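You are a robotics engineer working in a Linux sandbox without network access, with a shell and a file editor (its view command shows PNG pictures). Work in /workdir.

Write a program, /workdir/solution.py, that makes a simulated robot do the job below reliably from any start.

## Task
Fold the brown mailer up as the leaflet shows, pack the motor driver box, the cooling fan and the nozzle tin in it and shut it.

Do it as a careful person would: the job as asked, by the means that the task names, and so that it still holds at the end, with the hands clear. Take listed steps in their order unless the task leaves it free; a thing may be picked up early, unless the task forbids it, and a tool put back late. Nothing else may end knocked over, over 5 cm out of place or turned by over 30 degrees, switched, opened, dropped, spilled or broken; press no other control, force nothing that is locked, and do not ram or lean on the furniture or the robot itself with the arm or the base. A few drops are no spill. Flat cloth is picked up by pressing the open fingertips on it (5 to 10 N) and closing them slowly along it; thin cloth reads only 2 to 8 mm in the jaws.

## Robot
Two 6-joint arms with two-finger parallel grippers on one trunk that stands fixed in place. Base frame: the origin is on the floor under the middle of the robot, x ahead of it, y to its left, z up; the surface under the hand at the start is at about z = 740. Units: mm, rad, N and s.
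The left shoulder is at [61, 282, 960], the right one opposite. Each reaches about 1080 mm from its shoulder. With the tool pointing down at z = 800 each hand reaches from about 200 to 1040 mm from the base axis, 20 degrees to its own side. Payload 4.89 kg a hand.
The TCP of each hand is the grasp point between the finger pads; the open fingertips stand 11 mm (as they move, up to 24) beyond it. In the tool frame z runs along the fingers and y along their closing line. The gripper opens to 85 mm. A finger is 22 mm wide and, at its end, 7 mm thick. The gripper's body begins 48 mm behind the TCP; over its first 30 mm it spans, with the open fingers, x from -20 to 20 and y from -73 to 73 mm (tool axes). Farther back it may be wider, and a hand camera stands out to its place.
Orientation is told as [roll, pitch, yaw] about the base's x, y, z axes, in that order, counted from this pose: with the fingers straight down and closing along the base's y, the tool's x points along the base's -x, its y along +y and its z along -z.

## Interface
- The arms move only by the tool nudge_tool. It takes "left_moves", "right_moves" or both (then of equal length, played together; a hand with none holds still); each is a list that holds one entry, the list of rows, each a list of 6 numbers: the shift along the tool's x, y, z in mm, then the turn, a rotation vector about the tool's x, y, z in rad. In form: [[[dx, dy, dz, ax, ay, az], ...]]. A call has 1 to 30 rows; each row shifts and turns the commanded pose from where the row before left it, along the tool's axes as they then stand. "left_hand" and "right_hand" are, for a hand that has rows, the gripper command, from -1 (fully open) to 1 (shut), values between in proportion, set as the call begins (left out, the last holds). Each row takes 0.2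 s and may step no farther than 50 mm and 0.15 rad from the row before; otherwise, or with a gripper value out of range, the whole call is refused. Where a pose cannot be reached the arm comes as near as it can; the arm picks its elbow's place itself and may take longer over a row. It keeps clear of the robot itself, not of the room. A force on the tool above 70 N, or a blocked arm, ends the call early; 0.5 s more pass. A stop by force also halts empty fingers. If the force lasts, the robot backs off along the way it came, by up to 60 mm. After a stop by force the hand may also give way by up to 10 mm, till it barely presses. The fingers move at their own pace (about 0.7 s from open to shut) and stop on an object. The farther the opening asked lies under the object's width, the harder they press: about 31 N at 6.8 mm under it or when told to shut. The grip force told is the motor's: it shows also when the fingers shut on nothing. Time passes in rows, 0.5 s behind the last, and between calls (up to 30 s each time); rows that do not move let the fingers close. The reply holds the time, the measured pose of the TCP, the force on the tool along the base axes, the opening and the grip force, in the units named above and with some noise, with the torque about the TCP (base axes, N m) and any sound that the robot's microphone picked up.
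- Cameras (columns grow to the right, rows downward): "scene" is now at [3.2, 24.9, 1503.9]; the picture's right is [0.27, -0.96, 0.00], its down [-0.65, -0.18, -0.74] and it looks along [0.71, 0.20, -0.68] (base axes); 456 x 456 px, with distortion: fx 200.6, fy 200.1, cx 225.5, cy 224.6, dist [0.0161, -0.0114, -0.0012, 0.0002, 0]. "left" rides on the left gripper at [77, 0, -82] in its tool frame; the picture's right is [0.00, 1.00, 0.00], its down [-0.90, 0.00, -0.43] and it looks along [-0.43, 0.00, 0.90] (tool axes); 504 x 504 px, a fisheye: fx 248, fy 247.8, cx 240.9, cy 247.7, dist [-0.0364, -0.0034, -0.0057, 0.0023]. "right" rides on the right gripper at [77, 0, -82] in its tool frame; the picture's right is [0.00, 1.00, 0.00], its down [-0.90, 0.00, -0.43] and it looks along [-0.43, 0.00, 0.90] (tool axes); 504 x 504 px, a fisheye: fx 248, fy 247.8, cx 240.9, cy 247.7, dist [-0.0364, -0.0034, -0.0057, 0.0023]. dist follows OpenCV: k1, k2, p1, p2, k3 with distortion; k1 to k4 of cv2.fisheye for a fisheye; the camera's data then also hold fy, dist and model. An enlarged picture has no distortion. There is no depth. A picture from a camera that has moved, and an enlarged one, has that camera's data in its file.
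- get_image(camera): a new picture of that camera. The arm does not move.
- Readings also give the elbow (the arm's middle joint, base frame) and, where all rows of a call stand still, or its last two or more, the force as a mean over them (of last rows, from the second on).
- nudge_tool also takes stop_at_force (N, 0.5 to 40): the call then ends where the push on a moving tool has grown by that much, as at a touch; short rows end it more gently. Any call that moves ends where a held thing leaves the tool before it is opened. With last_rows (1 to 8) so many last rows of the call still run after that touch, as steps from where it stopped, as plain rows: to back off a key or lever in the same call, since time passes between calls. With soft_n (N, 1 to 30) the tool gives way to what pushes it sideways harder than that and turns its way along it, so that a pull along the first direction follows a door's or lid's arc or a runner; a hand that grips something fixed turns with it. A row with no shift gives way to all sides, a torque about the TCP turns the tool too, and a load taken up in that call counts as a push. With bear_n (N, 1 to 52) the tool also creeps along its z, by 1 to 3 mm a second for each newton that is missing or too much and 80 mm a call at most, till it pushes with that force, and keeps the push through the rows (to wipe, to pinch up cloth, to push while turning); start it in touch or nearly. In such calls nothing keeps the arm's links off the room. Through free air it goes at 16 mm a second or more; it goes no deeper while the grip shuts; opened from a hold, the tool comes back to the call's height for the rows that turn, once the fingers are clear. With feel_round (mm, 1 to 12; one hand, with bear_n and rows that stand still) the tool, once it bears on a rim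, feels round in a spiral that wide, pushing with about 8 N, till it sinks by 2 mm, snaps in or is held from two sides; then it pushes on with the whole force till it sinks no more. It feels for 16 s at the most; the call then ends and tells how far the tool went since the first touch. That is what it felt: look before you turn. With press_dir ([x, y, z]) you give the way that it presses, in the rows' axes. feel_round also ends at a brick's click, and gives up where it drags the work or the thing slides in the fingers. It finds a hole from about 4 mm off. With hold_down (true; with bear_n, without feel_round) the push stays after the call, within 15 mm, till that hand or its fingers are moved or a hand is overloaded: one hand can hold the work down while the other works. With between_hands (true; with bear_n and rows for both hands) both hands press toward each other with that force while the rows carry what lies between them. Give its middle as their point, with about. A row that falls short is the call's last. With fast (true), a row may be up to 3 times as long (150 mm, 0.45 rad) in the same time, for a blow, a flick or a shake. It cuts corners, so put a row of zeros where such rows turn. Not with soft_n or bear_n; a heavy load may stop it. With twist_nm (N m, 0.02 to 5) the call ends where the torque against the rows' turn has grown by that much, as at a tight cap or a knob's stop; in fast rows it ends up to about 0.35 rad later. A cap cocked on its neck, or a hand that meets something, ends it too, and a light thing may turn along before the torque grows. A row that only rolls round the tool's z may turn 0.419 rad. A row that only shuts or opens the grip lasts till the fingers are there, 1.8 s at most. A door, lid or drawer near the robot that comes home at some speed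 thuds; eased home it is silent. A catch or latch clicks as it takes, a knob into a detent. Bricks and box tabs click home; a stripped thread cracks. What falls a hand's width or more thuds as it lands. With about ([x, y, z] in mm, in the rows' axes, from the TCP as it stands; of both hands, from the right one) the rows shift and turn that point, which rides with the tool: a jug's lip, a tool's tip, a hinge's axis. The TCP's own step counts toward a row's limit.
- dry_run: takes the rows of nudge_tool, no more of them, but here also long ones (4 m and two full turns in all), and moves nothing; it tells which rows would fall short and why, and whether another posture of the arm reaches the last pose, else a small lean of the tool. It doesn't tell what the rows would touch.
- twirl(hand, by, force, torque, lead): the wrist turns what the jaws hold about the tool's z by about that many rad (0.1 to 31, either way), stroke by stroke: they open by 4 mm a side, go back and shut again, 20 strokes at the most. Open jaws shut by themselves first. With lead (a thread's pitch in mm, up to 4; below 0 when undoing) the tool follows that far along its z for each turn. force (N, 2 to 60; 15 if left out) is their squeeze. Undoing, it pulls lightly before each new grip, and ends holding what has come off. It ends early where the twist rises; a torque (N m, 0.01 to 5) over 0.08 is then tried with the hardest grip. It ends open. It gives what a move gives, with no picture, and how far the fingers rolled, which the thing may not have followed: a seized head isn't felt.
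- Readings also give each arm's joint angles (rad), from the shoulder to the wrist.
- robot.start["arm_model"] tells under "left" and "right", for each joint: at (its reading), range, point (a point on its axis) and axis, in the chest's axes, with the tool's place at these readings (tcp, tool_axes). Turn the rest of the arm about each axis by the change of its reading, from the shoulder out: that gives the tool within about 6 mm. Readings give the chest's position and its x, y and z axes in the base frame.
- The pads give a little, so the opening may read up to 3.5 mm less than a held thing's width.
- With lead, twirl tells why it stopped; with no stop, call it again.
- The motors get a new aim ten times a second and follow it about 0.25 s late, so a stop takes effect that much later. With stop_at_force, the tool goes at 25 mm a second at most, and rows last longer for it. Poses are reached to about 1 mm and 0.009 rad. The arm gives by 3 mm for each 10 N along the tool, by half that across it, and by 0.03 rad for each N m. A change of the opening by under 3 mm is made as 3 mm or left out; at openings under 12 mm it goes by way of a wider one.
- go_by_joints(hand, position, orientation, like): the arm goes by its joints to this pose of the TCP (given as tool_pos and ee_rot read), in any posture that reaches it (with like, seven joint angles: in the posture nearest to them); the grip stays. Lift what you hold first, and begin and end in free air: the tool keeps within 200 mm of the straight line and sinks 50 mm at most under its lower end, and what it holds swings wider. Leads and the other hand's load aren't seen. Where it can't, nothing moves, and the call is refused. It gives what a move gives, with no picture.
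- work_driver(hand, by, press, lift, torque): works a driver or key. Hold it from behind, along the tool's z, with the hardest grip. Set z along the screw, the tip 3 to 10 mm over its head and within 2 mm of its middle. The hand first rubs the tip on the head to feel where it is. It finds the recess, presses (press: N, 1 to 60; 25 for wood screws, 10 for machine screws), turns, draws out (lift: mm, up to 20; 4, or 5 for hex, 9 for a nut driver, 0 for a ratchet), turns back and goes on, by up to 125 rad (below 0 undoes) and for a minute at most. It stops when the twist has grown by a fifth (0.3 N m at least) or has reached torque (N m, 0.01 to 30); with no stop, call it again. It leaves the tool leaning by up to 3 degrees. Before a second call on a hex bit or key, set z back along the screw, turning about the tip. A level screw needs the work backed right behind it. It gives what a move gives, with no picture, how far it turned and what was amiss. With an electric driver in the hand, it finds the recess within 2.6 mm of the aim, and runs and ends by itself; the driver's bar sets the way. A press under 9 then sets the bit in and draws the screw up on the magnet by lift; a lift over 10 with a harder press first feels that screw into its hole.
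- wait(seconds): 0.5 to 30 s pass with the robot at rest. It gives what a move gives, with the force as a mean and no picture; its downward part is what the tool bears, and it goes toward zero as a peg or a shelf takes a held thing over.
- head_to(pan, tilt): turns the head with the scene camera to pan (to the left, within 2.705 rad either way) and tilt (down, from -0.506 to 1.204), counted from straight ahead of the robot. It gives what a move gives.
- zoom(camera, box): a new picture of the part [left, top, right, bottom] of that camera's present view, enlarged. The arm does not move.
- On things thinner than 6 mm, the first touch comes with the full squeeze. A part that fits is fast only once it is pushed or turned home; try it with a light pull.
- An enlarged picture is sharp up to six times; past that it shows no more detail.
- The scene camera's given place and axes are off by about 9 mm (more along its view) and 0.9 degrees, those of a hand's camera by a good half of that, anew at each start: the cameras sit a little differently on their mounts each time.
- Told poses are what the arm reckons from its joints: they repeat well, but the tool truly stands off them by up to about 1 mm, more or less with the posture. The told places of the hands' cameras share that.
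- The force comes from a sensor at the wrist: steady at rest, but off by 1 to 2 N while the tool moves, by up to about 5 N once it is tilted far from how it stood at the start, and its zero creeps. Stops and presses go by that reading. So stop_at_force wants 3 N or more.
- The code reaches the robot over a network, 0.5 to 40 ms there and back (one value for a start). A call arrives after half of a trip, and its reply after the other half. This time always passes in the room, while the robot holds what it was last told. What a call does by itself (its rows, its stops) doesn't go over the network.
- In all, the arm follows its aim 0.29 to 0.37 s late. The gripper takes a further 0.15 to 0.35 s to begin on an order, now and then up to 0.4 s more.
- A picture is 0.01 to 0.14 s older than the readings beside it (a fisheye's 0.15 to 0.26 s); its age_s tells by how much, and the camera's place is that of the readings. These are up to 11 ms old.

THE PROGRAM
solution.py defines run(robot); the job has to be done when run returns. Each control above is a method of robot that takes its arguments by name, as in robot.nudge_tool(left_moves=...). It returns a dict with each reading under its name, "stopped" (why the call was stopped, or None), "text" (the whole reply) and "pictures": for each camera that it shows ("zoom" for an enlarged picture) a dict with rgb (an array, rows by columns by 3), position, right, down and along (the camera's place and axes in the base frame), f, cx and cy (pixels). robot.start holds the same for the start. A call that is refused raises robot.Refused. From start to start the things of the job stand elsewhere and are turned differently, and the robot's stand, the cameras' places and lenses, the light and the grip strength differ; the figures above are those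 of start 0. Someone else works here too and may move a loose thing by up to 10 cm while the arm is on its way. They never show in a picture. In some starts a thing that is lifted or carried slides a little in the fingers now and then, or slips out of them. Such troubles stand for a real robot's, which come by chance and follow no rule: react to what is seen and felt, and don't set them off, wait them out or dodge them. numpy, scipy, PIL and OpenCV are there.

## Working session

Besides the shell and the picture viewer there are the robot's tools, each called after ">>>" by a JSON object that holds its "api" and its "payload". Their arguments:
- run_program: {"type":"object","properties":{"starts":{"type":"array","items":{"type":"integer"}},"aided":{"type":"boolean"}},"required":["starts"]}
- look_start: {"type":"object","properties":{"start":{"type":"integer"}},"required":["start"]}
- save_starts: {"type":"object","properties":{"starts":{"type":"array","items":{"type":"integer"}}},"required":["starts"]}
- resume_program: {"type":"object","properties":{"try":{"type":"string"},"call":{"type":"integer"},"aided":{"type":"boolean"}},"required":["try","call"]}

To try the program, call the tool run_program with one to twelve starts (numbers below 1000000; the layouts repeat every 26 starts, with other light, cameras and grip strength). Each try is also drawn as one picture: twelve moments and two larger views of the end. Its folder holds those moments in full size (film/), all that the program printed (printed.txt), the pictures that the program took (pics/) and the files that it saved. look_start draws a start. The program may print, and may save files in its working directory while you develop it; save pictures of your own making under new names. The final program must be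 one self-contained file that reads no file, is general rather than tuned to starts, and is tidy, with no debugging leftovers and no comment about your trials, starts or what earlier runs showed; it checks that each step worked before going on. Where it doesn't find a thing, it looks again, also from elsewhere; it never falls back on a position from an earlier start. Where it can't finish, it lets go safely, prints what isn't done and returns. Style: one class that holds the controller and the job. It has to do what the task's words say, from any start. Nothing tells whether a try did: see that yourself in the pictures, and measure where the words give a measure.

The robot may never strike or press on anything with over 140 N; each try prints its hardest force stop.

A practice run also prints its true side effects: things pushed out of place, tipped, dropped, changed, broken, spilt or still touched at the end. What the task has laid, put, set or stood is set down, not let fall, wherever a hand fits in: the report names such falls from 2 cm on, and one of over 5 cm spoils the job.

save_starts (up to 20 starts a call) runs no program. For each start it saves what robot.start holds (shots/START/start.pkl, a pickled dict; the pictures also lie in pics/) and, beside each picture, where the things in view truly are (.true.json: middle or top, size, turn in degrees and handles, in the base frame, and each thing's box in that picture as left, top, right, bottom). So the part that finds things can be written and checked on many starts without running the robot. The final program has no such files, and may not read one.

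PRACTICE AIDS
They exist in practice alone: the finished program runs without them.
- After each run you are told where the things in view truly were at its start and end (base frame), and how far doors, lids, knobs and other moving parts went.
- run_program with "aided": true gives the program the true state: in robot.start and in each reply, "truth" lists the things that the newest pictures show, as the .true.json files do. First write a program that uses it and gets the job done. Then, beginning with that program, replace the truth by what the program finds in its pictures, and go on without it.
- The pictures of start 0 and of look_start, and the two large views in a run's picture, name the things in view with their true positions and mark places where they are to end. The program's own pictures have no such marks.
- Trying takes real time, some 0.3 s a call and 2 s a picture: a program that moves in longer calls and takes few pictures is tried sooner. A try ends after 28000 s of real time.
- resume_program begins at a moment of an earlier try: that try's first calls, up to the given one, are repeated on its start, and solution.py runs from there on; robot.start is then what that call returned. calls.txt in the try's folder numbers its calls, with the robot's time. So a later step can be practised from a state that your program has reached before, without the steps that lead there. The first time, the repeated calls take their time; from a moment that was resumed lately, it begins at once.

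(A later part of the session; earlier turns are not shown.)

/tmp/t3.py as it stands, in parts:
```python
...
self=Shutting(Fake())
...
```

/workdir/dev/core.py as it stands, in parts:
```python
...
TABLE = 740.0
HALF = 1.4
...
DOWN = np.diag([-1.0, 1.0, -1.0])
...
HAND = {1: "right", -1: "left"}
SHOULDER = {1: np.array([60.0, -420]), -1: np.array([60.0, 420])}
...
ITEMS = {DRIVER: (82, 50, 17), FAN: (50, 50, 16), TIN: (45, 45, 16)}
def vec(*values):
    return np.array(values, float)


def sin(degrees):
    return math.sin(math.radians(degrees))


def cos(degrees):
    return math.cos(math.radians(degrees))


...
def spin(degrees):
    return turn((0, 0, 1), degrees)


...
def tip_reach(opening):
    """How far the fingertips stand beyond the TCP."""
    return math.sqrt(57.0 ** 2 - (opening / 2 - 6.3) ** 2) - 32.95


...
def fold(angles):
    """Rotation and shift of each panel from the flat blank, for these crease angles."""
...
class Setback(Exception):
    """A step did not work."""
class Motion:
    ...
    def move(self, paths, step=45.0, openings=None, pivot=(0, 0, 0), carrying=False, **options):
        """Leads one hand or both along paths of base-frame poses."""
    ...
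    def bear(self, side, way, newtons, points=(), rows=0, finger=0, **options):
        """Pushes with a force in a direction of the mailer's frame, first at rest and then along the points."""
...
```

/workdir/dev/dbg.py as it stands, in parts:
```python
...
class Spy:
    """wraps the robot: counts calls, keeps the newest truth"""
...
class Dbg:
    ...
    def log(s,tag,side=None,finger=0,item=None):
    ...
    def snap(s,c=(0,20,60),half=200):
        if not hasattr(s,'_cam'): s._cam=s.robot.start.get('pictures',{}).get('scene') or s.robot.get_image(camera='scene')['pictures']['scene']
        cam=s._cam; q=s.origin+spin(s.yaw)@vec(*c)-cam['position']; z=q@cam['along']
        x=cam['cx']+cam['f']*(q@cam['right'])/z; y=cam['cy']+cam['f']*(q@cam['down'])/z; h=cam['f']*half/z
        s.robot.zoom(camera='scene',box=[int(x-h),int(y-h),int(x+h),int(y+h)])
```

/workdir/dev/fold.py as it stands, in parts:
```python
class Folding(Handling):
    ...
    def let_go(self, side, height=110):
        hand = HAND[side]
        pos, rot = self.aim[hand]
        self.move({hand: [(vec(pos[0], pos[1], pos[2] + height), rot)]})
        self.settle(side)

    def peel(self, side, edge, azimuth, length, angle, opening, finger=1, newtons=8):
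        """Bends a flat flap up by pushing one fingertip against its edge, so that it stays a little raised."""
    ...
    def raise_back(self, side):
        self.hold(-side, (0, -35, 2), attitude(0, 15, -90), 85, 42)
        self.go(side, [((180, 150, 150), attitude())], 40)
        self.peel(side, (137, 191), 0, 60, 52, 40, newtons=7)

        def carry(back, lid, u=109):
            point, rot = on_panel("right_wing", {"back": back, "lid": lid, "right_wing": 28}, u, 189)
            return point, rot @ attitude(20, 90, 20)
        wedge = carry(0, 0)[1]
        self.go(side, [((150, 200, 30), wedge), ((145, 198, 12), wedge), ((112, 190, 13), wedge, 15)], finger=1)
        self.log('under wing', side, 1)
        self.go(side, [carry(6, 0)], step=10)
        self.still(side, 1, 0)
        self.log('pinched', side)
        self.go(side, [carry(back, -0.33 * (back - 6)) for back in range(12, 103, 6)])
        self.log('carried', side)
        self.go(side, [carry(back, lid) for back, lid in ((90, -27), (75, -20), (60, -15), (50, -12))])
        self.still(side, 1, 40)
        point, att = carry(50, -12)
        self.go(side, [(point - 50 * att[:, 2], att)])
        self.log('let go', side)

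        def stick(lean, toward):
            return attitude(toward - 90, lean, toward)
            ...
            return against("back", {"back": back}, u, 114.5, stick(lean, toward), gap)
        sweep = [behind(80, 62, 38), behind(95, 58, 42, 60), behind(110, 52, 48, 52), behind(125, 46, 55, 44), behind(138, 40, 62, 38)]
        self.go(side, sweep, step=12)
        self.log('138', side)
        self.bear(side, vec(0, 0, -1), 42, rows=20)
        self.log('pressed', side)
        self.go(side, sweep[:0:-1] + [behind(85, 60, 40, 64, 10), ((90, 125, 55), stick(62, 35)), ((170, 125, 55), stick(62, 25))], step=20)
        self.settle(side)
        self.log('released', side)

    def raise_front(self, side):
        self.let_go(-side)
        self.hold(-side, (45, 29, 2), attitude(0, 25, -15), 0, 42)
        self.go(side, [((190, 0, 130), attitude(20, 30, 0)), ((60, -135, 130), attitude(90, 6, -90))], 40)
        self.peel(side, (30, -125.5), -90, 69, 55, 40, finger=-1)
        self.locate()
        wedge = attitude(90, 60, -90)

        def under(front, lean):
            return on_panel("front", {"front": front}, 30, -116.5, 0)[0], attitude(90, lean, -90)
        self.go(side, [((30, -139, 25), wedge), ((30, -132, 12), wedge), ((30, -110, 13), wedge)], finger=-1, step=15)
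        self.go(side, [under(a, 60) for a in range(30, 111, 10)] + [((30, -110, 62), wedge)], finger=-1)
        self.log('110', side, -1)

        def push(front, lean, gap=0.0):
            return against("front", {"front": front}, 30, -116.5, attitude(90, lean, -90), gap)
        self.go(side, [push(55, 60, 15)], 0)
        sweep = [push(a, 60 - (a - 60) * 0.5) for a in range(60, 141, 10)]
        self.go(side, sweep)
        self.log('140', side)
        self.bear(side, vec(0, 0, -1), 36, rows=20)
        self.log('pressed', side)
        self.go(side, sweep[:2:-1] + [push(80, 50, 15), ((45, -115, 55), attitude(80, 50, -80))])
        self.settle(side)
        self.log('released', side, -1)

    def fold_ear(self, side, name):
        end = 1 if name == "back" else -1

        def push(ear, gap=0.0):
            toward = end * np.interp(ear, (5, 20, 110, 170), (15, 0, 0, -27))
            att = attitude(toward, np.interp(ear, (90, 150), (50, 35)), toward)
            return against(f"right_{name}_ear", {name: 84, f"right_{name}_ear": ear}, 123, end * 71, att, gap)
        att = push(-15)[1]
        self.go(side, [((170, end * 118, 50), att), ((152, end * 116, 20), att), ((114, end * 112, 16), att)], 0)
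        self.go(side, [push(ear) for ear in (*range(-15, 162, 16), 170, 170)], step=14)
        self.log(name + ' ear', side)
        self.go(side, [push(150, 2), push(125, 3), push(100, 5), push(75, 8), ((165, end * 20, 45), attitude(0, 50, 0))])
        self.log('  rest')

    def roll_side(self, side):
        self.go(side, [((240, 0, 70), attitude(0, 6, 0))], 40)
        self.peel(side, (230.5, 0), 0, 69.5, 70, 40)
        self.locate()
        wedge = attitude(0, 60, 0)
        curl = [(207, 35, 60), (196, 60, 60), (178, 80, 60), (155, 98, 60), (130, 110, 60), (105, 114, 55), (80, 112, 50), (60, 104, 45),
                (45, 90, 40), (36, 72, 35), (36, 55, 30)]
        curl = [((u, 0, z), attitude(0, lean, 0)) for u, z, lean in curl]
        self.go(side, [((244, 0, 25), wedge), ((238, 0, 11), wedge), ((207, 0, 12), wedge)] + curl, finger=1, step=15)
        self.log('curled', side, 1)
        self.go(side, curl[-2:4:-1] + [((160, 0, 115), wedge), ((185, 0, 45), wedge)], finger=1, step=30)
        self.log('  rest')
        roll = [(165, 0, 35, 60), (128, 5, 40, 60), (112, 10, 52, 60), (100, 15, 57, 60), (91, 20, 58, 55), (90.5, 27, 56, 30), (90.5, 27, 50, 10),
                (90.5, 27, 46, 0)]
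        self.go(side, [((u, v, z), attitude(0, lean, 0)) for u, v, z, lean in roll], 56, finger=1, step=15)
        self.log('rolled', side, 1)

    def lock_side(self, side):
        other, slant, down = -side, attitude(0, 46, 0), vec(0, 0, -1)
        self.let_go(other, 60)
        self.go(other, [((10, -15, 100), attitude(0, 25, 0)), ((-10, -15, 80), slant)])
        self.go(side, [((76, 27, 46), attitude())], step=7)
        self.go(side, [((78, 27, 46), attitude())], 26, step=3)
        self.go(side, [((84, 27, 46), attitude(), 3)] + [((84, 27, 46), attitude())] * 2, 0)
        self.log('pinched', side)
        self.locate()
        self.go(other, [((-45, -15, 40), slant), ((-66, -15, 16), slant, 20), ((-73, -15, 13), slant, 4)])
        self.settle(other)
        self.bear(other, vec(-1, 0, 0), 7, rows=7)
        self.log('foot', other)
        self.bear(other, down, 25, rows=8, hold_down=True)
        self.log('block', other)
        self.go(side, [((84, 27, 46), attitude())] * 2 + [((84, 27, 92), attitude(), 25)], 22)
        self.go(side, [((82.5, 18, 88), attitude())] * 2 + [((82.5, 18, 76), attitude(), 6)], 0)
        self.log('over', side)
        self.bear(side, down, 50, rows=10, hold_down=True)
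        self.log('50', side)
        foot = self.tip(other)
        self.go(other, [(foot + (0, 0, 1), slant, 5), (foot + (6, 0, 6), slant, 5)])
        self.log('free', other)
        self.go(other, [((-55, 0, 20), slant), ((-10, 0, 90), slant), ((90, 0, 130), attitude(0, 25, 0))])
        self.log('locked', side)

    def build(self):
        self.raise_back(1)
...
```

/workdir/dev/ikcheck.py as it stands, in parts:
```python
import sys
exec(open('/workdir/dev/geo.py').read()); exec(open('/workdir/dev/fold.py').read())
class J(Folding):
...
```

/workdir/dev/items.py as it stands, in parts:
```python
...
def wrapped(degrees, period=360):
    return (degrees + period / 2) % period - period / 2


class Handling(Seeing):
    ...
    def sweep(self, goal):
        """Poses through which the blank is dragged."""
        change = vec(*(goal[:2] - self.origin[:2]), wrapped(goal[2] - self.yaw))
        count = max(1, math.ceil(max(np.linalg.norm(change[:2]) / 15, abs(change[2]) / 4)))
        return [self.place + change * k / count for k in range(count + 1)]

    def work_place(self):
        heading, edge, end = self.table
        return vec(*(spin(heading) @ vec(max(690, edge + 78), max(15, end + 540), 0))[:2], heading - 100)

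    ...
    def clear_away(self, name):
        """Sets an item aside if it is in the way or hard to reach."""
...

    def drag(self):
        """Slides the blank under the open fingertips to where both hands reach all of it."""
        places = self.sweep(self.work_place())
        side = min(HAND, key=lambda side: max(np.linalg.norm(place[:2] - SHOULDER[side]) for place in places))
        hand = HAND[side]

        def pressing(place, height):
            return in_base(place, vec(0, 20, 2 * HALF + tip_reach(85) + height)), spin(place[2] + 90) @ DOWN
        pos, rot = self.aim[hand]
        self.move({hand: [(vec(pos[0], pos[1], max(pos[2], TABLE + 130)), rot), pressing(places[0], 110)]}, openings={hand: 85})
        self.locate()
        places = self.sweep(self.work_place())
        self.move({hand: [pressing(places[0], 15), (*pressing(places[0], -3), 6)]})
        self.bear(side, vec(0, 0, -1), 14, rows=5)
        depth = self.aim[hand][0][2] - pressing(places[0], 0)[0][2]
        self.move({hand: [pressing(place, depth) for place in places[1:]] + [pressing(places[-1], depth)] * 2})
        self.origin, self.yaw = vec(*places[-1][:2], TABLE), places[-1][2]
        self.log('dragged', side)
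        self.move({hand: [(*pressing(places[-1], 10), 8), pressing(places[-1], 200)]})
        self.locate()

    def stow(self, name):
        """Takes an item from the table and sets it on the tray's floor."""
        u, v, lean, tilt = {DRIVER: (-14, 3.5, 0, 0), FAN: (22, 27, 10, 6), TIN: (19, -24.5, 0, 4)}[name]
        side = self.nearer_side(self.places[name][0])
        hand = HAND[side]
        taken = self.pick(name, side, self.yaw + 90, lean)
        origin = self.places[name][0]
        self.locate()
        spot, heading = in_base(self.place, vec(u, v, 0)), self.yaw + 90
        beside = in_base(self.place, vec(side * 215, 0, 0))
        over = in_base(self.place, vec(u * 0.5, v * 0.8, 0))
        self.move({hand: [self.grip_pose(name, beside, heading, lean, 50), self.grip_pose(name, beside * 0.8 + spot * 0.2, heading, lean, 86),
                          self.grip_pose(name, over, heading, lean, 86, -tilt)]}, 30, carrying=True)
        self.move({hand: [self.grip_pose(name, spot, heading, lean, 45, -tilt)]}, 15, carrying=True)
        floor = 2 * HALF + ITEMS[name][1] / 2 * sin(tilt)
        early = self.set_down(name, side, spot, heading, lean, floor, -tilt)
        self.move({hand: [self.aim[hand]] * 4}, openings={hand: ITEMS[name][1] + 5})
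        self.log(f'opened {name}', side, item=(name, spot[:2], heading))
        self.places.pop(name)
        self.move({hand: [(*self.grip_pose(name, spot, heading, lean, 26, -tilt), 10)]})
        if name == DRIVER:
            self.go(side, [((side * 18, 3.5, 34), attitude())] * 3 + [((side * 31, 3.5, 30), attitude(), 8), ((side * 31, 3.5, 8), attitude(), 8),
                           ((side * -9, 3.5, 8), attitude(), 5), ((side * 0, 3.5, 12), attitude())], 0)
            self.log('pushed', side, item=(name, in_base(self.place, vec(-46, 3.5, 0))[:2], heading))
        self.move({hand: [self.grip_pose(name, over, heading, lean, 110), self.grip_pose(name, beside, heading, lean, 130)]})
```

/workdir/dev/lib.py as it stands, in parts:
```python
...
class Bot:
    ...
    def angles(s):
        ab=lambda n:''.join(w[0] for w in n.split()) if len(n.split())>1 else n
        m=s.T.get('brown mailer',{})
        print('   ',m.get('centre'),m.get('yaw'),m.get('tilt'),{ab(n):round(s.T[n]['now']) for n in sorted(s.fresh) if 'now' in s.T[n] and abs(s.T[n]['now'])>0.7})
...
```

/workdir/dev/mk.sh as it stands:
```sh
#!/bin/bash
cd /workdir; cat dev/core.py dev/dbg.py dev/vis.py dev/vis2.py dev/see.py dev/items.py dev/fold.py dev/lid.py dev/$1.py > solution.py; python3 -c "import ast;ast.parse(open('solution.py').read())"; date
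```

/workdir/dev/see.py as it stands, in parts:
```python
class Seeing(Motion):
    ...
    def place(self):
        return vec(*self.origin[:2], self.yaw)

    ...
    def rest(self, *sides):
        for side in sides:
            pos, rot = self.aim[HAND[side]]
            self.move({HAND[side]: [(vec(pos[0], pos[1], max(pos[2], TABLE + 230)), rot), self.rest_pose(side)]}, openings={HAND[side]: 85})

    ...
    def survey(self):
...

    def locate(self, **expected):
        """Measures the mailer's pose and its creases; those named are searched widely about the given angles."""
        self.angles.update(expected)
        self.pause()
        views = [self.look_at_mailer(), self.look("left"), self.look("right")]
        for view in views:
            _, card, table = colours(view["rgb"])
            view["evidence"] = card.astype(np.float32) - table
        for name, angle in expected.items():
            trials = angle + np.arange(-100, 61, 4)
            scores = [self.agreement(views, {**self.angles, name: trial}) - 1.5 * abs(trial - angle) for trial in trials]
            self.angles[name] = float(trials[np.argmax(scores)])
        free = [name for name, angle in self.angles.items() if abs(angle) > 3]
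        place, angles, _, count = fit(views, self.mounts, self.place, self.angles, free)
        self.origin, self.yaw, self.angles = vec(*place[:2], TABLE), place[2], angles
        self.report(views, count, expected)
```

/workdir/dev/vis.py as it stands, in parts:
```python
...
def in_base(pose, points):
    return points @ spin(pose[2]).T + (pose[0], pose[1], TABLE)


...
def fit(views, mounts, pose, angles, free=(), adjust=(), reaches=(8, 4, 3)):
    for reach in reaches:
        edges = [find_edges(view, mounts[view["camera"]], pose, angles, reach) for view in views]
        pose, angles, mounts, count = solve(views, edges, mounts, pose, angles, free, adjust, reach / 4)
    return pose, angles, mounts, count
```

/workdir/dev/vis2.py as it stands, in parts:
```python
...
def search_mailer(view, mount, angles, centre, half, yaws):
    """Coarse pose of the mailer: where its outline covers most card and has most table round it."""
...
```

>>> {"api": "run_program", "payload": {"starts": [26,28,41,37], "aided": true}}

```text
start 26: the program ran to its end; ended at 136 s after 99 calls; force stops 0; side effects: none; picture: runs/042_start26/film.png
truly, at the start (base frame, mm): brown mailer middle [716.0, 123.0, 741.0], turned -93.0 degrees; motor driver box middle [703.0, 449.0, 748.0], turned 118.0 degrees; brown mailer inside top [720.0, 123.0, 743.0], turned -93.0 degrees; cooling fan middle [962.0, -162.0, 748.0], turned 163.0 degrees; nozzle tin middle [701.0, -158.0, 748.0], turned -175.0 degrees; brown mailer left front ear middle [632.0, 238.0, 741.0], turned to -0.0 degrees (shut 90.0, open 0.0); brown mailer right inner wall middle [705.0, -75.0, 741.0], turned to 0.0 degrees (shut 90.0, open 0.0); brown mailer left wall top middle [724.0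, 284.0, 741.0], turned to 0.0 degrees (shut 90.0, open 0.0); brown mailer right front ear middle [620.0, 18.0, 741.0], turned to -0.0 degrees (shut 90.0, open 0.0); brown mailer left inner wall middle [726.0, 321.0, 741.0], turned to 0.0 degrees (shut 90.0, open 0.0); brown mailer left outer wall middle [722.0, 246.0, 741.0], turned to -0.0 degrees (shut 90.0, open 0.0); brown mailer right wall top middle [707.0, -38.0, 741.0], turned to 0.0 degrees (shut 90.0, open 0.0); brown mailer front wall middle [625.0, 128.0, 741.0], turned to 0.0 degrees (shut 90.0, open 0.0); brown mailer right outer wall middle [709.0, 0.0, 741.0], turned to -0.0 degrees (shut 90.0, open 0.0); brown mailer left back ear middle [811.0, 228.0, 741.0], turned to 0.0 degrees (shut 90.0, open 0.0); brown mailer right back ear middle [799.0, 8.0, 741.0], turned to 0.0 degrees (shut 90.0, open 0.0)
truly, at the end (base frame, mm): brown mailer middle [700.0, 91.0, 741.0], turned -94.0 degrees; motor driver box middle [662.0, 434.0, 748.0], turned 170.0 degrees; brown mailer inside top [704.0, 90.0, 743.0], turned -94.0 degrees; cooling fan middle [846.0, -281.0, 748.0], turned 170.0 degrees; nozzle tin middle [711.0, -256.0, 748.0], turned 145.0 degrees; brown mailer back wall middle [791.0, 84.0, 741.0], turned to -0.0 degrees (shut 90.0, open 0.0); brown mailer front wall middle [610.0, 97.0, 742.0], turned to 0.2 degrees (shut 90.0, open 0.0); brown mailer right outer wall middle [691.0, -32.0, 742.0], turned to 0.0 degrees (shut 90.0, open 0.0); brown mailer right back ear middle [782.0, -26.0, 742.0], turned to 0.3 degrees (shut 90.0, open 0.0); brown mailer right front ear middle [603.0, -13.0, 742.0], turned to 0.3 degrees (shut 90.0, open 0.0); brown mailer left outer wall middle [709.0,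 213.0, 742.0], turned to 0.3 degrees (shut 90.0, open 0.0); brown mailer right wall top middle [688.0, -70.0, 742.0], turned to -0.0 degrees (shut 90.0, open 0.0); brown mailer left back ear middle [797.0, 194.0, 742.0], turned to 0.0 degrees (shut 90.0, open 0.0); brown mailer left front ear middle [619.0, 207.0, 742.0], turned to 0.0 degrees (shut 90.0, open 0.0); brown mailer lid middle [880.0, 78.0, 741.0], turned to 0.0 degrees (shut 90.0, open 0.0); brown mailer right inner wall middle [686.0, -107.0, 742.0], turned to -0.0 degrees (shut 90.0, open 0.0)
truly, parts that move: brown mailer left front ear turns from 90 (shut) to 0 (open) degrees: -0 at the start, -0 to -0 on the way, 0 at the end; brown mailer right inner wall turns from 90 (shut) to 0 (open) degrees: 0 at the start, 0 to 0 on the way, -0 at the end; brown mailer left wall top turns from 90 (shut) to 0 (open) degrees: 0 at the start, 0 to 0 on the way, 0 at the end; brown mailer right front ear turns from 90 (shut) to 0 (open) degrees: -0 at the start, -0 to 0.3 on the way, 0.3 at the end; brown mailer left inner wall turns from 90 (shut) to 0 (open) degrees: 0 at the start, 0 to 0 on the way, 0 at the end; brown mailer left outer wall turns from 90 (shut) to 0 (open) degrees: -0 at the start, -0 to 0.3 on the way, 0.3 at the end; brown mailer right wall top turns from 90 (shut) to 0 (open) degrees: 0 at the start, 0 to 0 on the way, -0 at the end; brown mailer front wall turns from 90 (shut) to 0 (open) degrees: 0 at the start, 0 to 0.2 on the way, 0.2 at the end
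calibrated 1491 #31 t34 off[ 1.3 -0.5 -0.3] 
(np.float64(0.0), np.float64(575.0), np.float64(-465.0)) [ 690.   75. -100.]
seen #36 t38 err[-0.9  2.7] -2 z748
seen #36 t38 err[2.1 1.9] 1 z748
seen #36 t38 err[ 6.4 -2.9] 5 z748
motor driver box 0.83 #39 t52 err[ 1.3 -1.2] 1 z748
motor driver box 0.84 #42 t56 err[ 1.3 -1.2] 1 z748
set 0.8 stopped in row 9 (left hand): the force on the tool changed  #49 t69 tip[307.4 -69.8   5.9] F[0.6 0.7 1.3] w49/26 off[ 1.3 -0.6 -0.3] 
parked motor driver box #50 t71 err[0.2 0.8] 0 z748
cooling fan 0.84 #53 t76 err[ 1.3 -1.2] 1 z748
cooling fan 0.80 #56 t79 err[ 2.4 -3.1] 0 z748
cooling fan 0.85 #59 t83 err[ 1.3 -1.2] 0 z748
cooling fan 0.84 #62 t85 err[ 2.3 -1.1] 0 z748
set -1.1 stopped in row 9 (right hand): the force on the tool changed #69 t97 tip[398.4 151.8   5.8] F[ 0.  -0.1  1.1] w50/27 off[ 1.3 -0.5 -0.3] 
parked cooling fan #70 t100 err[ 0.2 -0.2] 0 z748
nozzle tin 0.97 #73 t103 err[ 1.3 -1.2] 5 z748
nozzle tin 0.95 #76 t106 err[ 1.3 -1.2] 5 z748
set 0.2 stopped in row 9 (right hand): the force on the tool changed #83 t117 tip[379.8  14.1   5.6] F[-0.2  0.5  0.4] w45/26 off[ 1.3 -0.5 -0.3] 
parked nozzle tin #84 t120 err[ 0.2 -0.2] -25 z748
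loc #91 n453 err[ 1.5 -0.5 -0.1] 
dragged #94 t133 tip[ 2.8 23.2  1.7] F[ 4.5 -0.6 12.6] w87/2 off[-17.6   7.7   5.8] 
loc #99 n450 err[ 1.2 -0.7 -0.1]

start 28: the program ran to its end; ended at 137 s after 94 calls; force stops 0; side effects: none; picture: runs/042_start28/film.png
truly, at the start (base frame, mm): brown mailer middle [812.0, -27.0, 741.0], turned 9.0 degrees; motor driver box middle [702.0, 326.0, 748.0], turned 101.0 degrees; brown mailer inside top [811.0, -23.0, 743.0], turned 9.0 degrees; cooling fan middle [738.0, -316.0, 748.0], turned -34.0 degrees; nozzle tin middle [649.0, -181.0, 748.0], turned -92.0 degrees; brown mailer left front ear middle [717.0, -133.0, 741.0], turned to -0.0 degrees (shut 90.0, open 0.0); brown mailer front wall middle [826.0, -116.0, 741.0], turned to 0.0 degrees (shut 90.0, open 0.0); brown mailer left wall top middle [653.0, -52.0, 741.0], turned to 0.0 degrees (shut 90.0, open 0.0); brown mailer left inner wall middle [616.0, -58.0, 741.0], turned to 0.0 degrees (shut 90.0, open 0.0); brown mailer left outer wall middle [690.0, -46.0, 741.0], turned to -0.0 degrees (shut 90.0, open 0.0); brown mailer left lid wing middle [682.0, 135.0, 741.0], turned to 0.0 degrees (shut 90.0, open 0.0); brown mailer tuck flap middle [770.0, 236.0, 741.0], turned to -0.0 degrees (shut 90.0, open 0.0); brown mailer lid middle [783.0, 151.0, 741.0], turned to -0.0 degrees (shut 90.0, open 0.0); brown mailer left back ear middle [689.0, 44.0, 741.0], turned to 0.0 degrees (shut 90.0, open 0.0); brown mailer right front ear middle [935.0, -98.0, 741.0], turned to -0.0 degrees (shut 90.0, open 0.0); brown mailer back wall middle [797.0, 63.0, 741.0], turned to -0.0 degrees (shut 90.0, open 0.0)
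truly, at the end (base frame, mm): brown mailer middle [729.0, -31.0, 741.0], turned -11.0 degrees; motor driver box middle [652.0, 348.0, 748.0], turned 170.0 degrees; brown mailer inside top [730.0, -27.0, 743.0], turned -11.0 degrees; cooling fan middle [739.0, -322.0, 748.0], turned -9.0 degrees; nozzle tin middle [648.0, -396.0, 748.0], turned -117.0 degrees; brown mailer back wall middle [746.0, 59.0, 741.0], turned to -0.0 degrees (shut 90.0, open 0.0); brown mailer left back ear middle [638.0, 78.0, 742.0], turned to 0.4 degrees (shut 90.0, open 0.0); brown mailer left outer wall middle [608.0, -7.0, 742.0], turned to 0.0 degrees (shut 90.0, open 0.0); brown mailer front wall middle [712.0, -120.0, 742.0], turned to 0.1 degrees (shut 90.0, open 0.0); brown mailer left wall top middle [571.0, 0.0, 742.0], turned to -0.0 degrees (shut 90.0, open 0.0); brown mailer lid middle [763.0, 147.0, 742.0], turned to 0.0 degrees (shut 90.0, open 0.0); brown mailer right back ear middle [854.0, 37.0, 742.0], turned to 0.0 degrees (shut 90.0, open 0.0); brown mailer left front ear middle [604.0, -98.0, 742.0], turned to 0.0 degrees (shut 90.0, open 0.0); brown mailer right outer wall middle [850.0, -54.0, 742.0], turned to 0.0 degrees (shut 90.0, open 0.0); brown mailer left lid wing middle [663.0, 166.0, 742.0], turned to 0.4 degrees (shut 90.0, open 0.0); brown mailer left inner wall middle [535.0, 7.0, 741.0], turned to 0.0 degrees (shut 90.0, open 0.0)
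truly, parts that move: brown mailer left front ear turns from 90 (shut) to 0 (open) degrees: -0 at the start, -0 to -0 on the way, 0 at the end; brown mailer front wall turns from 90 (shut) to 0 (open) degrees: 0 at the start, 0 to 0.1 on the way, 0.1 at the end; brown mailer left wall top turns from 90 (shut) to 0 (open) degrees: 0 at the start, 0 to 0 on the way, -0 at the end; brown mailer left inner wall turns from 90 (shut) to 0 (open) degrees: 0 at the start, 0 to 0 on the way, 0 at the end; brown mailer left outer wall turns from 90 (shut) to 0 (open) degrees: -0 at the start, -0 to -0 on the way, 0 at the end; brown mailer left lid wing turns from 90 (shut) to 0 (open) degrees: 0 at the start, 0 to 0.4 on the way, 0.4 at the end; brown mailer tuck flap turns from 90 (shut) to 0 (open) degrees: -0 at the start, -0 to -0 on the way, -0 at the end; brown mailer lid turns from 90 (shut) to 0 (open) degrees: -0 at the start, -0 to -0 on the way, 0 at the end
calibrated 1512 #31 t37 off[-0.1 -0.9  0. ] 
(np.float64(0.0), np.float64(575.0), np.float64(-565.0)) [ 690.   15. -100.]
seen #36 t40 err[ 2.2 -0.2] 5 z748
seen #36 t40 err[ 1.9 -2.2] -16 z748
seen #36 t40 err[-3.2 -2.4] -2 z748
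motor driver box 0.79 #39 t55 err[-0.9 -0.7] -1 z748
motor driver box 0.78 #42 t59 err[-0.9 -0.7] -1 z748
set 0.3 stopped in row 9 (left hand): the force on the tool changed  #49 t72 tip[ 98.8 394.9   5.4] F[-0.3 -0.6  0.8] w49/35 off[-0.  -0.8  0. ] 
parked motor driver box #50 t74 err[ 0.1 -0.9] 0 z748
cooling fan 0.81 #53 t78 err[ 0.9 -2. ] 2 z748
cooling fan 0.80 #56 t81 err[ 0.9 -2. ] 2 z748
set -0.4 stopped in row 9 (right hand): the force on the tool changed #63 t92 tip[-121.4 -280.1    4.7] F[ 0.2 -0.3  1.1] w50/29 off[-0. -1. -0.] 
parked cooling fan #64 t94 err[ 2.  -1.2] 1 z748
nozzle tin 0.97 #67 t98 err[-0.9 -0.7] -2 z748
nozzle tin 0.95 #70 t100 err[ 0.1 -0.9] -2 z748
set 0.4 stopped in row 9 (right hand): the force on the tool changed #77 t112 tip[-221.5 -339.2    5.8] F[-0.1 -0.4  1. ] w45/36 off[-0.  -0.9 -0. ] 
parked nozzle tin #78 t115 err[ 1.2 -0. ] -17 z748
loc #85 n508 err[ 0.3 -1.  -0. ] 
dragged #88 t133 tip[-0.3 22.8 -1.7] F[-0.7  3.4  7.9] w88/3 off[38.  47.3 89.1] 
loc #94 n69 err[22.2 65.8 90.7]

start 41: the program ran to its end; ended at 135 s after 94 calls; force stops 0; side effects: none; picture: runs/042_start41/film.png
truly, at the start (base frame, mm): brown mailer middle [759.0, 183.0, 741.0], turned -60.0 degrees; motor driver box middle [756.0, 425.0, 748.0], turned 94.0 degrees; brown mailer inside top [762.0, 185.0, 743.0], turned -60.0 degrees; cooling fan middle [877.0, -85.0, 748.0], turned 88.0 degrees; nozzle tin middle [832.0, -195.0, 748.0], turned -116.0 degrees; brown mailer left inner wall middle [659.0, 354.0, 741.0], turned to 0.0 degrees (shut 90.0, open 0.0); brown mailer left wall top middle [678.0, 322.0, 741.0], turned to 0.0 degrees (shut 90.0, open 0.0); brown mailer left front ear middle [626.0, 233.0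, 741.0], turned to -0.0 degrees (shut 90.0, open 0.0); brown mailer left outer wall middle [697.0, 289.0, 741.0], turned to -0.0 degrees (shut 90.0, open 0.0); brown mailer left back ear middle [781.0, 323.0, 741.0], turned to 0.0 degrees (shut 90.0, open 0.0); brown mailer front wall middle [680.0, 137.0, 741.0], turned to 0.0 degrees (shut 90.0, open 0.0); brown mailer left lid wing middle [863.0, 362.0, 741.0], turned to 0.0 degrees (shut 90.0, open 0.0); brown mailer back wall middle [837.0, 229.0, 741.0], turned to -0.0 degrees (shut 90.0, open 0.0); brown mailer right front ear middle [737.0, 43.0, 741.0], turned to -0.0 degrees (shut 90.0, open 0.0)
truly, at the end (base frame, mm): brown mailer middle [730.0, 107.0, 741.0], turned -67.0 degrees; motor driver box middle [721.0, 492.0, 748.0], turned 170.0 degrees; brown mailer inside top [734.0, 109.0, 743.0], turned -67.0 degrees; cooling fan middle [849.0, -297.0, 748.0], turned 80.0 degrees; nozzle tin middle [748.0, -262.0, 748.0], turned -141.0 degrees; brown mailer front wall middle [647.0, 72.0, 742.0], turned to 0.2 degrees (shut 90.0, open 0.0); brown mailer right outer wall middle [778.0, -6.0, 742.0], turned to 0.0 degrees (shut 90.0, open 0.0); brown mailer right front ear middle [691.0, -29.0, 742.0], turned to 0.3 degrees (shut 90.0, open 0.0); brown mailer back wall middle [814.0, 143.0, 742.0], turned to 0.0 degrees (shut 90.0, open 0.0); brown mailer right wall top middle [793.0, -41.0, 742.0], turned to -0.1 degrees (shut 90.0, open 0.0); brown mailer right back ear middle [856.0, 41.0, 742.0], turned to 0.2 degrees (shut 90.0, open 0.0); brown mailer left outer wall middle [683.0, 220.0, 742.0], turned to 0.0 degrees (shut 90.0, open 0.0); brown mailer left front ear middle [605.0, 174.0, 742.0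], turned to 0.0 degrees (shut 90.0, open 0.0); brown mailer right inner wall middle [807.0, -75.0, 742.0], turned to 0.0 degrees (shut 90.0, open 0.0); brown mailer left back ear middle [770.0, 243.0, 742.0], turned to 0.0 degrees (shut 90.0, open 0.0); brown mailer left wall top middle [668.0, 255.0, 742.0], turned to 0.0 degrees (shut 90.0, open 0.0)
truly, parts that move: brown mailer left inner wall turns from 90 (shut) to 0 (open) degrees: 0 at the start, 0 to 0 on the way, 0 at the end; brown mailer left wall top turns from 90 (shut) to 0 (open) degrees: 0 at the start, 0 to 0 on the way, 0 at the end; brown mailer left front ear turns from 90 (shut) to 0 (open) degrees: -0 at the start, -0 to -0 on the way, 0 at the end; brown mailer left outer wall turns from 90 (shut) to 0 (open) degrees: -0 at the start, -0 to -0 on the way, 0 at the end; brown mailer left back ear turns from 90 (shut) to 0 (open) degrees: 0 at the start, 0 to 0 on the way, 0 at the end; brown mailer front wall turns from 90 (shut) to 0 (open) degrees: 0 at the start, 0 to 0.2 on the way, 0.2 at the end; brown mailer left lid wing turns from 90 (shut) to 0 (open) degrees: 0 at the start, 0 to 0 on the way, 0 at the end; brown mailer back wall turns from 90 (shut) to 0 (open) degrees: -0 at the start, -0 to -0 on the way, 0 at the end
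calibrated 1249 #31 t36 off[-0.2 -0.1 -0. ] 
(np.float64(0.0), np.float64(625.0), np.float64(-465.0)) [ 703.   75. -100.]
seen #36 t39 err[-1.3  2.1] -2 z748
seen #36 t39 err[0.9 1.9] -2 z748
seen #36 t39 err[ 5.6 -1.9] -26 z748
motor driver box 0.84 #39 t54 err[ 0.3 -1.2] 1 z748
motor driver box 0.84 #42 t58 err[ 0.3 -1.2] 1 z748
set 0.4 stopped in row 9 (left hand): the force on the tool changed  #49 t71 tip[287.5 122.1   5.5] F[0.9 0.1 0.8] w49/27 off[-0.1 -0.3 -0.1] 
parked motor driver box #50 t74 err[1.8 1.4] 0 z748
cooling fan 0.83 #53 t78 err[-0.1  0.2] 1 z748
cooling fan 0.84 #56 t81 err[-0.1  0.2] 1 z748
set 0.0 stopped in row 9 (right hand): the force on the tool changed #63 t93 tip[ 460.7 -163.1    6. ] F[0.6 0.  0.7] w50/28 off[-0.2 -0.2 -0. ] 
parked cooling fan #64 t96 err[-0.1  0.2] 0 z748
nozzle tin 0.97 #67 t99 err[-0.6 -0.7] -26 z748
nozzle tin 0.96 #70 t101 err[-0.6 -0.7] -26 z748
set -0.2 stopped in row 9 (right hand): the force on the tool changed #77 t112 tip[ 379.8 -232.5    5.2] F[ 0.1 -0.1  0.6] w45/28 off[-0.2 -0.2 -0. ] 
parked nozzle tin #78 t115 err[-0.6 -0.7] -41 z748
loc #85 n400 err[-0.1 -0.4  0.1] 
dragged #88 t131 tip[ 3.7 21.5  0.8] F[ 5.1 -0.7 13.1] w87/2 off[-37.2  21.9  32.8] 
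loc #94 n12 err[-31.6  22.   33. ]

start 37: the program ran to its end; ended at 136 s after 94 calls; force stops 0; side effects: none; picture: runs/042_start37/film.png
truly, at the start (base frame, mm): brown mailer middle [772.0, 6.0, 741.0], turned -122.0 degrees; motor driver box middle [759.0, 258.0, 748.0], turned -71.0 degrees; brown mailer inside top [775.0, 4.0, 743.0], turned -122.0 degrees; cooling fan middle [976.0, -271.0, 748.0], turned -127.0 degrees; nozzle tin middle [790.0, -313.0, 748.0], turned 112.0 degrees; brown mailer right inner wall middle [668.0, -163.0, 741.0], turned to 0.0 degrees (shut 90.0, open 0.0); brown mailer right wall top middle [687.0, -131.0, 741.0], turned to 0.0 degrees (shut 90.0, open 0.0); brown mailer left front ear middle [753.0, 147.0, 741.0], turned to -0.0 degrees (shut 90.0, open 0.0); brown mailer right outer wall middle [707.0, -99.0, 741.0], turned to -0.0 degrees (shut 90.0, open 0.0); brown mailer right back ear middle [790.0, -135.0, 741.0], turned to 0.0 degrees (shut 90.0, open 0.0); brown mailer front wall middle [695.0, 54.0, 741.0], turned to 0.0 degrees (shut 90.0, open 0.0); brown mailer right front ear middle [638.0, -41.0, 741.0], turned to -0.0 degrees (shut 90.0, open 0.0); brown mailer left wall top middle [856.0, 143.0, 741.0], turned to 0.0 degrees (shut 90.0, open 0.0); brown mailer left outer wall middle [836.0, 110.0, 741.0], turned to -0.0 degrees (shut 90.0, open 0.0); brown mailer left inner wall middle [876.0, 174.0, 741.0], turned to 0.0 degrees (shut 90.0, open 0.0); brown mailer right lid wing middle [871.0, -176.0, 741.0], turned to 0.0 degrees (shut 90.0, open 0.0)
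truly, at the end (base frame, mm): brown mailer middle [719.0, 18.0, 741.0], turned -112.0 degrees; motor driver box middle [837.0, 322.0, 748.0], turned -10.0 degrees; brown mailer inside top [722.0, 17.0, 743.0], turned -112.0 degrees; cooling fan middle [857.0, -394.0, 748.0], turned 170.0 degrees; nozzle tin middle [720.0, -348.0, 748.0], turned 87.0 degrees; brown mailer back wall middle [803.0, -15.0, 742.0], turned to 0.0 degrees (shut 90.0, open 0.0); brown mailer front wall middle [635.0, 52.0, 742.0], turned to 0.3 degrees (shut 90.0, open 0.0); brown mailer right outer wall middle [673.0, -96.0, 742.0], turned to 0.1 degrees (shut 90.0, open 0.0); brown mailer left outer wall middle [764.0, 133.0, 742.0], turned to 0.1 degrees (shut 90.0, open 0.0); brown mailer right back ear middle [761.0, -117.0, 742.0], turned to 0.4 degrees (shut 90.0, open 0.0); brown mailer right front ear middle [595.0, -51.0, 742.0], turned to 0.4 degrees (shut 90.0, open 0.0); brown mailer left back ear middle [843.0, 87.0, 742.0], turned to 0.4 degrees (shut 90.0, open 0.0); brown mailer left front ear middle [676.0, 154.0, 742.0], turned to 0.4 degrees (shut 90.0, open 0.0); brown mailer right wall top middle [659.0, -131.0, 742.0], turned to -0.0 degrees (shut 90.0, open 0.0); brown mailer left wall top middle [778.0, 168.0, 742.0], turned to 0.0 degrees (shut 90.0, open 0.0); brown mailer lid middle [886.0, -49.0, 742.0], turned to -0.0 degrees (shut 90.0, open 0.0)
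truly, parts that move: brown mailer right inner wall turns from 90 (shut) to 0 (open) degrees: 0 at the start, 0 to 0 on the way, 0 at the end; brown mailer right wall top turns from 90 (shut) to 0 (open) degrees: 0 at the start, 0 to 0 on the way, -0 at the end; brown mailer left front ear turns from 90 (shut) to 0 (open) degrees: -0 at the start, -0 to 0.4 on the way, 0.4 at the end; brown mailer right outer wall turns from 90 (shut) to 0 (open) degrees: -0 at the start, -0 to 0.1 on the way, 0.1 at the end; brown mailer right back ear turns from 90 (shut) to 0 (open) degrees: 0 at the start, 0 to 0.4 on the way, 0.4 at the end; brown mailer front wall turns from 90 (shut) to 0 (open) degrees: 0 at the start, 0 to 0.3 on the way, 0.3 at the end; brown mailer right front ear turns from 90 (shut) to 0 (open) degrees: -0 at the start, -0 to 0.4 on the way, 0.4 at the end; brown mailer left wall top turns from 90 (shut) to 0 (open) degrees: 0 at the start, 0 to 0 on the way, 0 at the end
calibrated 1314 #31 t36 off[ 0.3 -0.  -0.2] 
(np.float64(0.0), np.float64(625.0), np.float64(-610.0)) [ 703.   15. -100.]
seen #36 t39 err[-1.5  2.5] 1 z748
seen #36 t39 err[-1.1  3.9] -7 z748
seen #36 t39 err[ 3.7 -0.1] 22 z748
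motor driver box 0.84 #39 t54 err[1.  0.5] 1 z748
motor driver box 0.85 #42 t58 err[ 0.1 -0. ] 1 z748
set 0.4 stopped in row 9 (left hand): the force on the tool changed  #49 t71 tip[ 303.2 -108.7    5.5] F[ 0.2 -0.   0.9] w49/42 off[ 0.3  0.  -0.2] 
parked motor driver box #50 t73 err[-0.8 -0.5] 0 z748
cooling fan 0.83 #53 t78 err[ 0.6 -0.9] 2 z748
cooling fan 0.85 #56 t82 err[-0.8 -0.5] 2 z748
set 2.6 stopped in row 9 (right hand): the force on the tool changed #63 t94 tip[295.8 283.    9.2] F[-0.   0.6  1.7] w50/41 off[ 0.4  0.1 -0.2] 
parked cooling fan #64 t96 err[ 0.1 -0. ] 0 z748
nozzle tin 0.97 #67 t100 err[ 0.6 -0.9] 22 z748
nozzle tin 0.95 #70 t102 err[ 0.6 -0.9] 22 z748
set 0.5 stopped in row 9 (right hand): the force on the tool changed #77 t113 tip[328.4 142.4   5.9] F[-0.1  0.4  0.3] w45/42 off[ 0.3  0.  -0.2] 
parked nozzle tin #78 t116 err[ 0.3 -2.2] 7 z748
loc #85 n442 err[ 0.3 -0.  -0.4] 
dragged #88 t131 tip[ 0.3 23.3 -0.3] F[-0.   3.3  7.8] w88/4 off[ -5.8  15.6 -11.7] 
loc #94 n221 err[ 0.3  0.5 -0.6]
```

```bash
cd /workdir
python3 - <<'E'
s=open('/workdir/dev/items.py').read()
a=s.index('    def drag(self):'); b=s.index('    def stow(')
s=s[:a]+'''    def drag(self):
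        """Slides the blank, by one outer wall under the open fingertips, to where both hands reach all of it."""
        def pressing(place, height):
            return in_base(place, vec(wall, 0, 2 * HALF + tip_reach(85) + height)), spin(place[2] + flip) @ DOWN

        def awkwardness(choice):
            spots = np.array([in_base(place, vec(choice[1], 0, 0))[:2] for place in places])
            overhang = self.table[1] + 55 - (spots @ (cos(self.table[0]), sin(self.table[0]))).min()
            return np.linalg.norm(spots - SHOULDER[choice[0]], axis=1).max() + 10 * max(0, overhang)
        for _ in range(5):
            places = self.sweep(self.work_place())
            if np.linalg.norm((places[-1] - places[0]) * (1, 1, 4)) < 8:
                return
            side, wall = min(((side, wall) for side in HAND for wall in (-123, 123)), key=awkwardness)
            hand, middle = HAND[side], places[len(places) // 2]
            dx, dy = middle[:2] - SHOULDER[side]
            flip = 0 if abs(wrapped(middle[2] - math.degrees(math.atan2(dy, dx)))) < 90 else 180
            self.move({hand: [pressing(places[0], 150)]}, openings={hand: 85})
            self.locate()
            places = self.sweep(self.work_place())
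            self.move({hand: [pressing(places[0], 15), (*pressing(places[0], -3), 6)]})
            self.bear(side, vec(0, 0, -1), 16, rows=5)
            depth = self.aim[hand][0][2] - pressing(places[0], 0)[0][2]
            self.move({hand: [pressing(place, depth) for place in places[1:]] + [pressing(places[-1], depth)] * 2})
            self.origin, self.yaw = vec(*places[-1][:2], TABLE), places[-1][2]
            self.log('dragged', side)
            self.move({hand: [(*pressing(places[-1], 10), 8), pressing(places[-1], 200)]})
            self.rest(side)
            self.locate()
        raise Setback("the blank does not follow the fingers")

'''+s[b:]
open('/workdir/dev/items.py','w').write(s)
s=open('/workdir/dev/see.py').read()
a=s.index('        for name, angle in expected.items():')
s=s[:a]+'''        believed = self.place
        guess = search_mailer(views[0], self.mounts["scene"], self.angles, believed, 130, believed[2] + np.arange(-60, 61, 4))[1]
        if np.linalg.norm((guess - believed) * (1, 1, 2)) > 10:
            stayed, moved = (fit(views, self.mounts, place, self.angles) for place in (believed, guess))
            if moved[3] > 1.5 * stayed[3] + 20:
                self.origin, self.yaw = vec(*moved[0][:2], TABLE), moved[0][2]
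'''+s[a:]
s=s.replace('''    def locate(self, **expected):
        """Measures the mailer's pose and its creases; those named are searched widely about the given angles."""
        self.angles.update(expected)
''','''    def locate(self, **expected):
        """Measures the mailer's pose and its creases; those named are searched widely about the given angles."""
        self.angles.update(expected)
''')
open('/workdir/dev/see.py','w').write(s)
s=open('/workdir/dev/fold.py').read()
s=s.replace('''        self.peel(side, (137, 191), 0, 60, 52, 40, newtons=7)
''','''        self.peel(side, (137, 191), 0, 60, 52, 40, newtons=7)
        self.locate(**{f"{HAND[side]}_wing": 21})
''')
s=s.replace('''        self.log('released', side)

    def raise_front''','''        self.log('released', side)
        self.angles.update(left_back_ear=-20, right_back_ear=-20, lid=-27)
        self.locate(back=76, lid=-27)

    def raise_front''')
s=s.replace('''69, 55, 40, finger=-1)
        self.locate()''','''69, 55, 40, finger=-1)
        self.locate(front=24)''')
s=s.replace('''        self.log('released', side, -1)
''','''        self.log('released', side, -1)
        self.angles.update(left_front_ear=-41, right_front_ear=-41)
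        self.locate(front=88)
''')
s=s.replace('''        self.log('  rest')

    def roll_side''','''        self.log('  rest')
        self.locate(**{f"{HAND[side]}_{name}_ear": 88})

    def roll_side''')
s=s.replace('''69.5, 70, 40)
        self.locate()''','''69.5, 70, 40)
        self.locate(**{f"{HAND[side]}_inner": 33})''')
s=s.replace('''        self.log('pinched', side)
        self.locate()''','''        self.log('pinched', side)
        self.angles.update({f"{HAND[side]}_outer": 90, f"{HAND[side]}_top": 53, f"{HAND[side]}_inner": 125})
        self.locate()''')
s=s.replace('''        self.log('locked', side)
''','''        self.log('locked', side)
        self.angles.update({f"{HAND[side]}_top": 88, f"{HAND[side]}_inner": 92, "front": 88, "back": 88})
''')
open('/workdir/dev/fold.py','w').write(s)
E
cat > dev/e15.py <<'E'
class Job(Shutting,Dbg):
    quiet=('set ','parked','seen','pressing','held','edge','under','carried','138','140','110','lid up','over','free','block','motor','cooling','nozzle','let go','curled','rest','foot')
def run(robot):
    j=Job(Spy(robot))
    try:
        j.survey()
        for n in ITEMS: j.clear_away(n)
        j.rest(1,-1); j.drag(); j.log('START')
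        j.build(); j.let_go(-1,80); j.rest(1,-1); j.locate(); j.snap(); j.log('BUILT'); j.quiet=()
        for n in ITEMS: j.stow(n); j.snap(half=150)
        j.rest(1,-1); j.locate(); j.snap(half=150)
    except Setback as e:
        print('SETBACK',str(e)[:300]); j.log('end'); j.snap()
E
dev/mk.sh e15
```

```text
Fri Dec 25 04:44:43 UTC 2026
```

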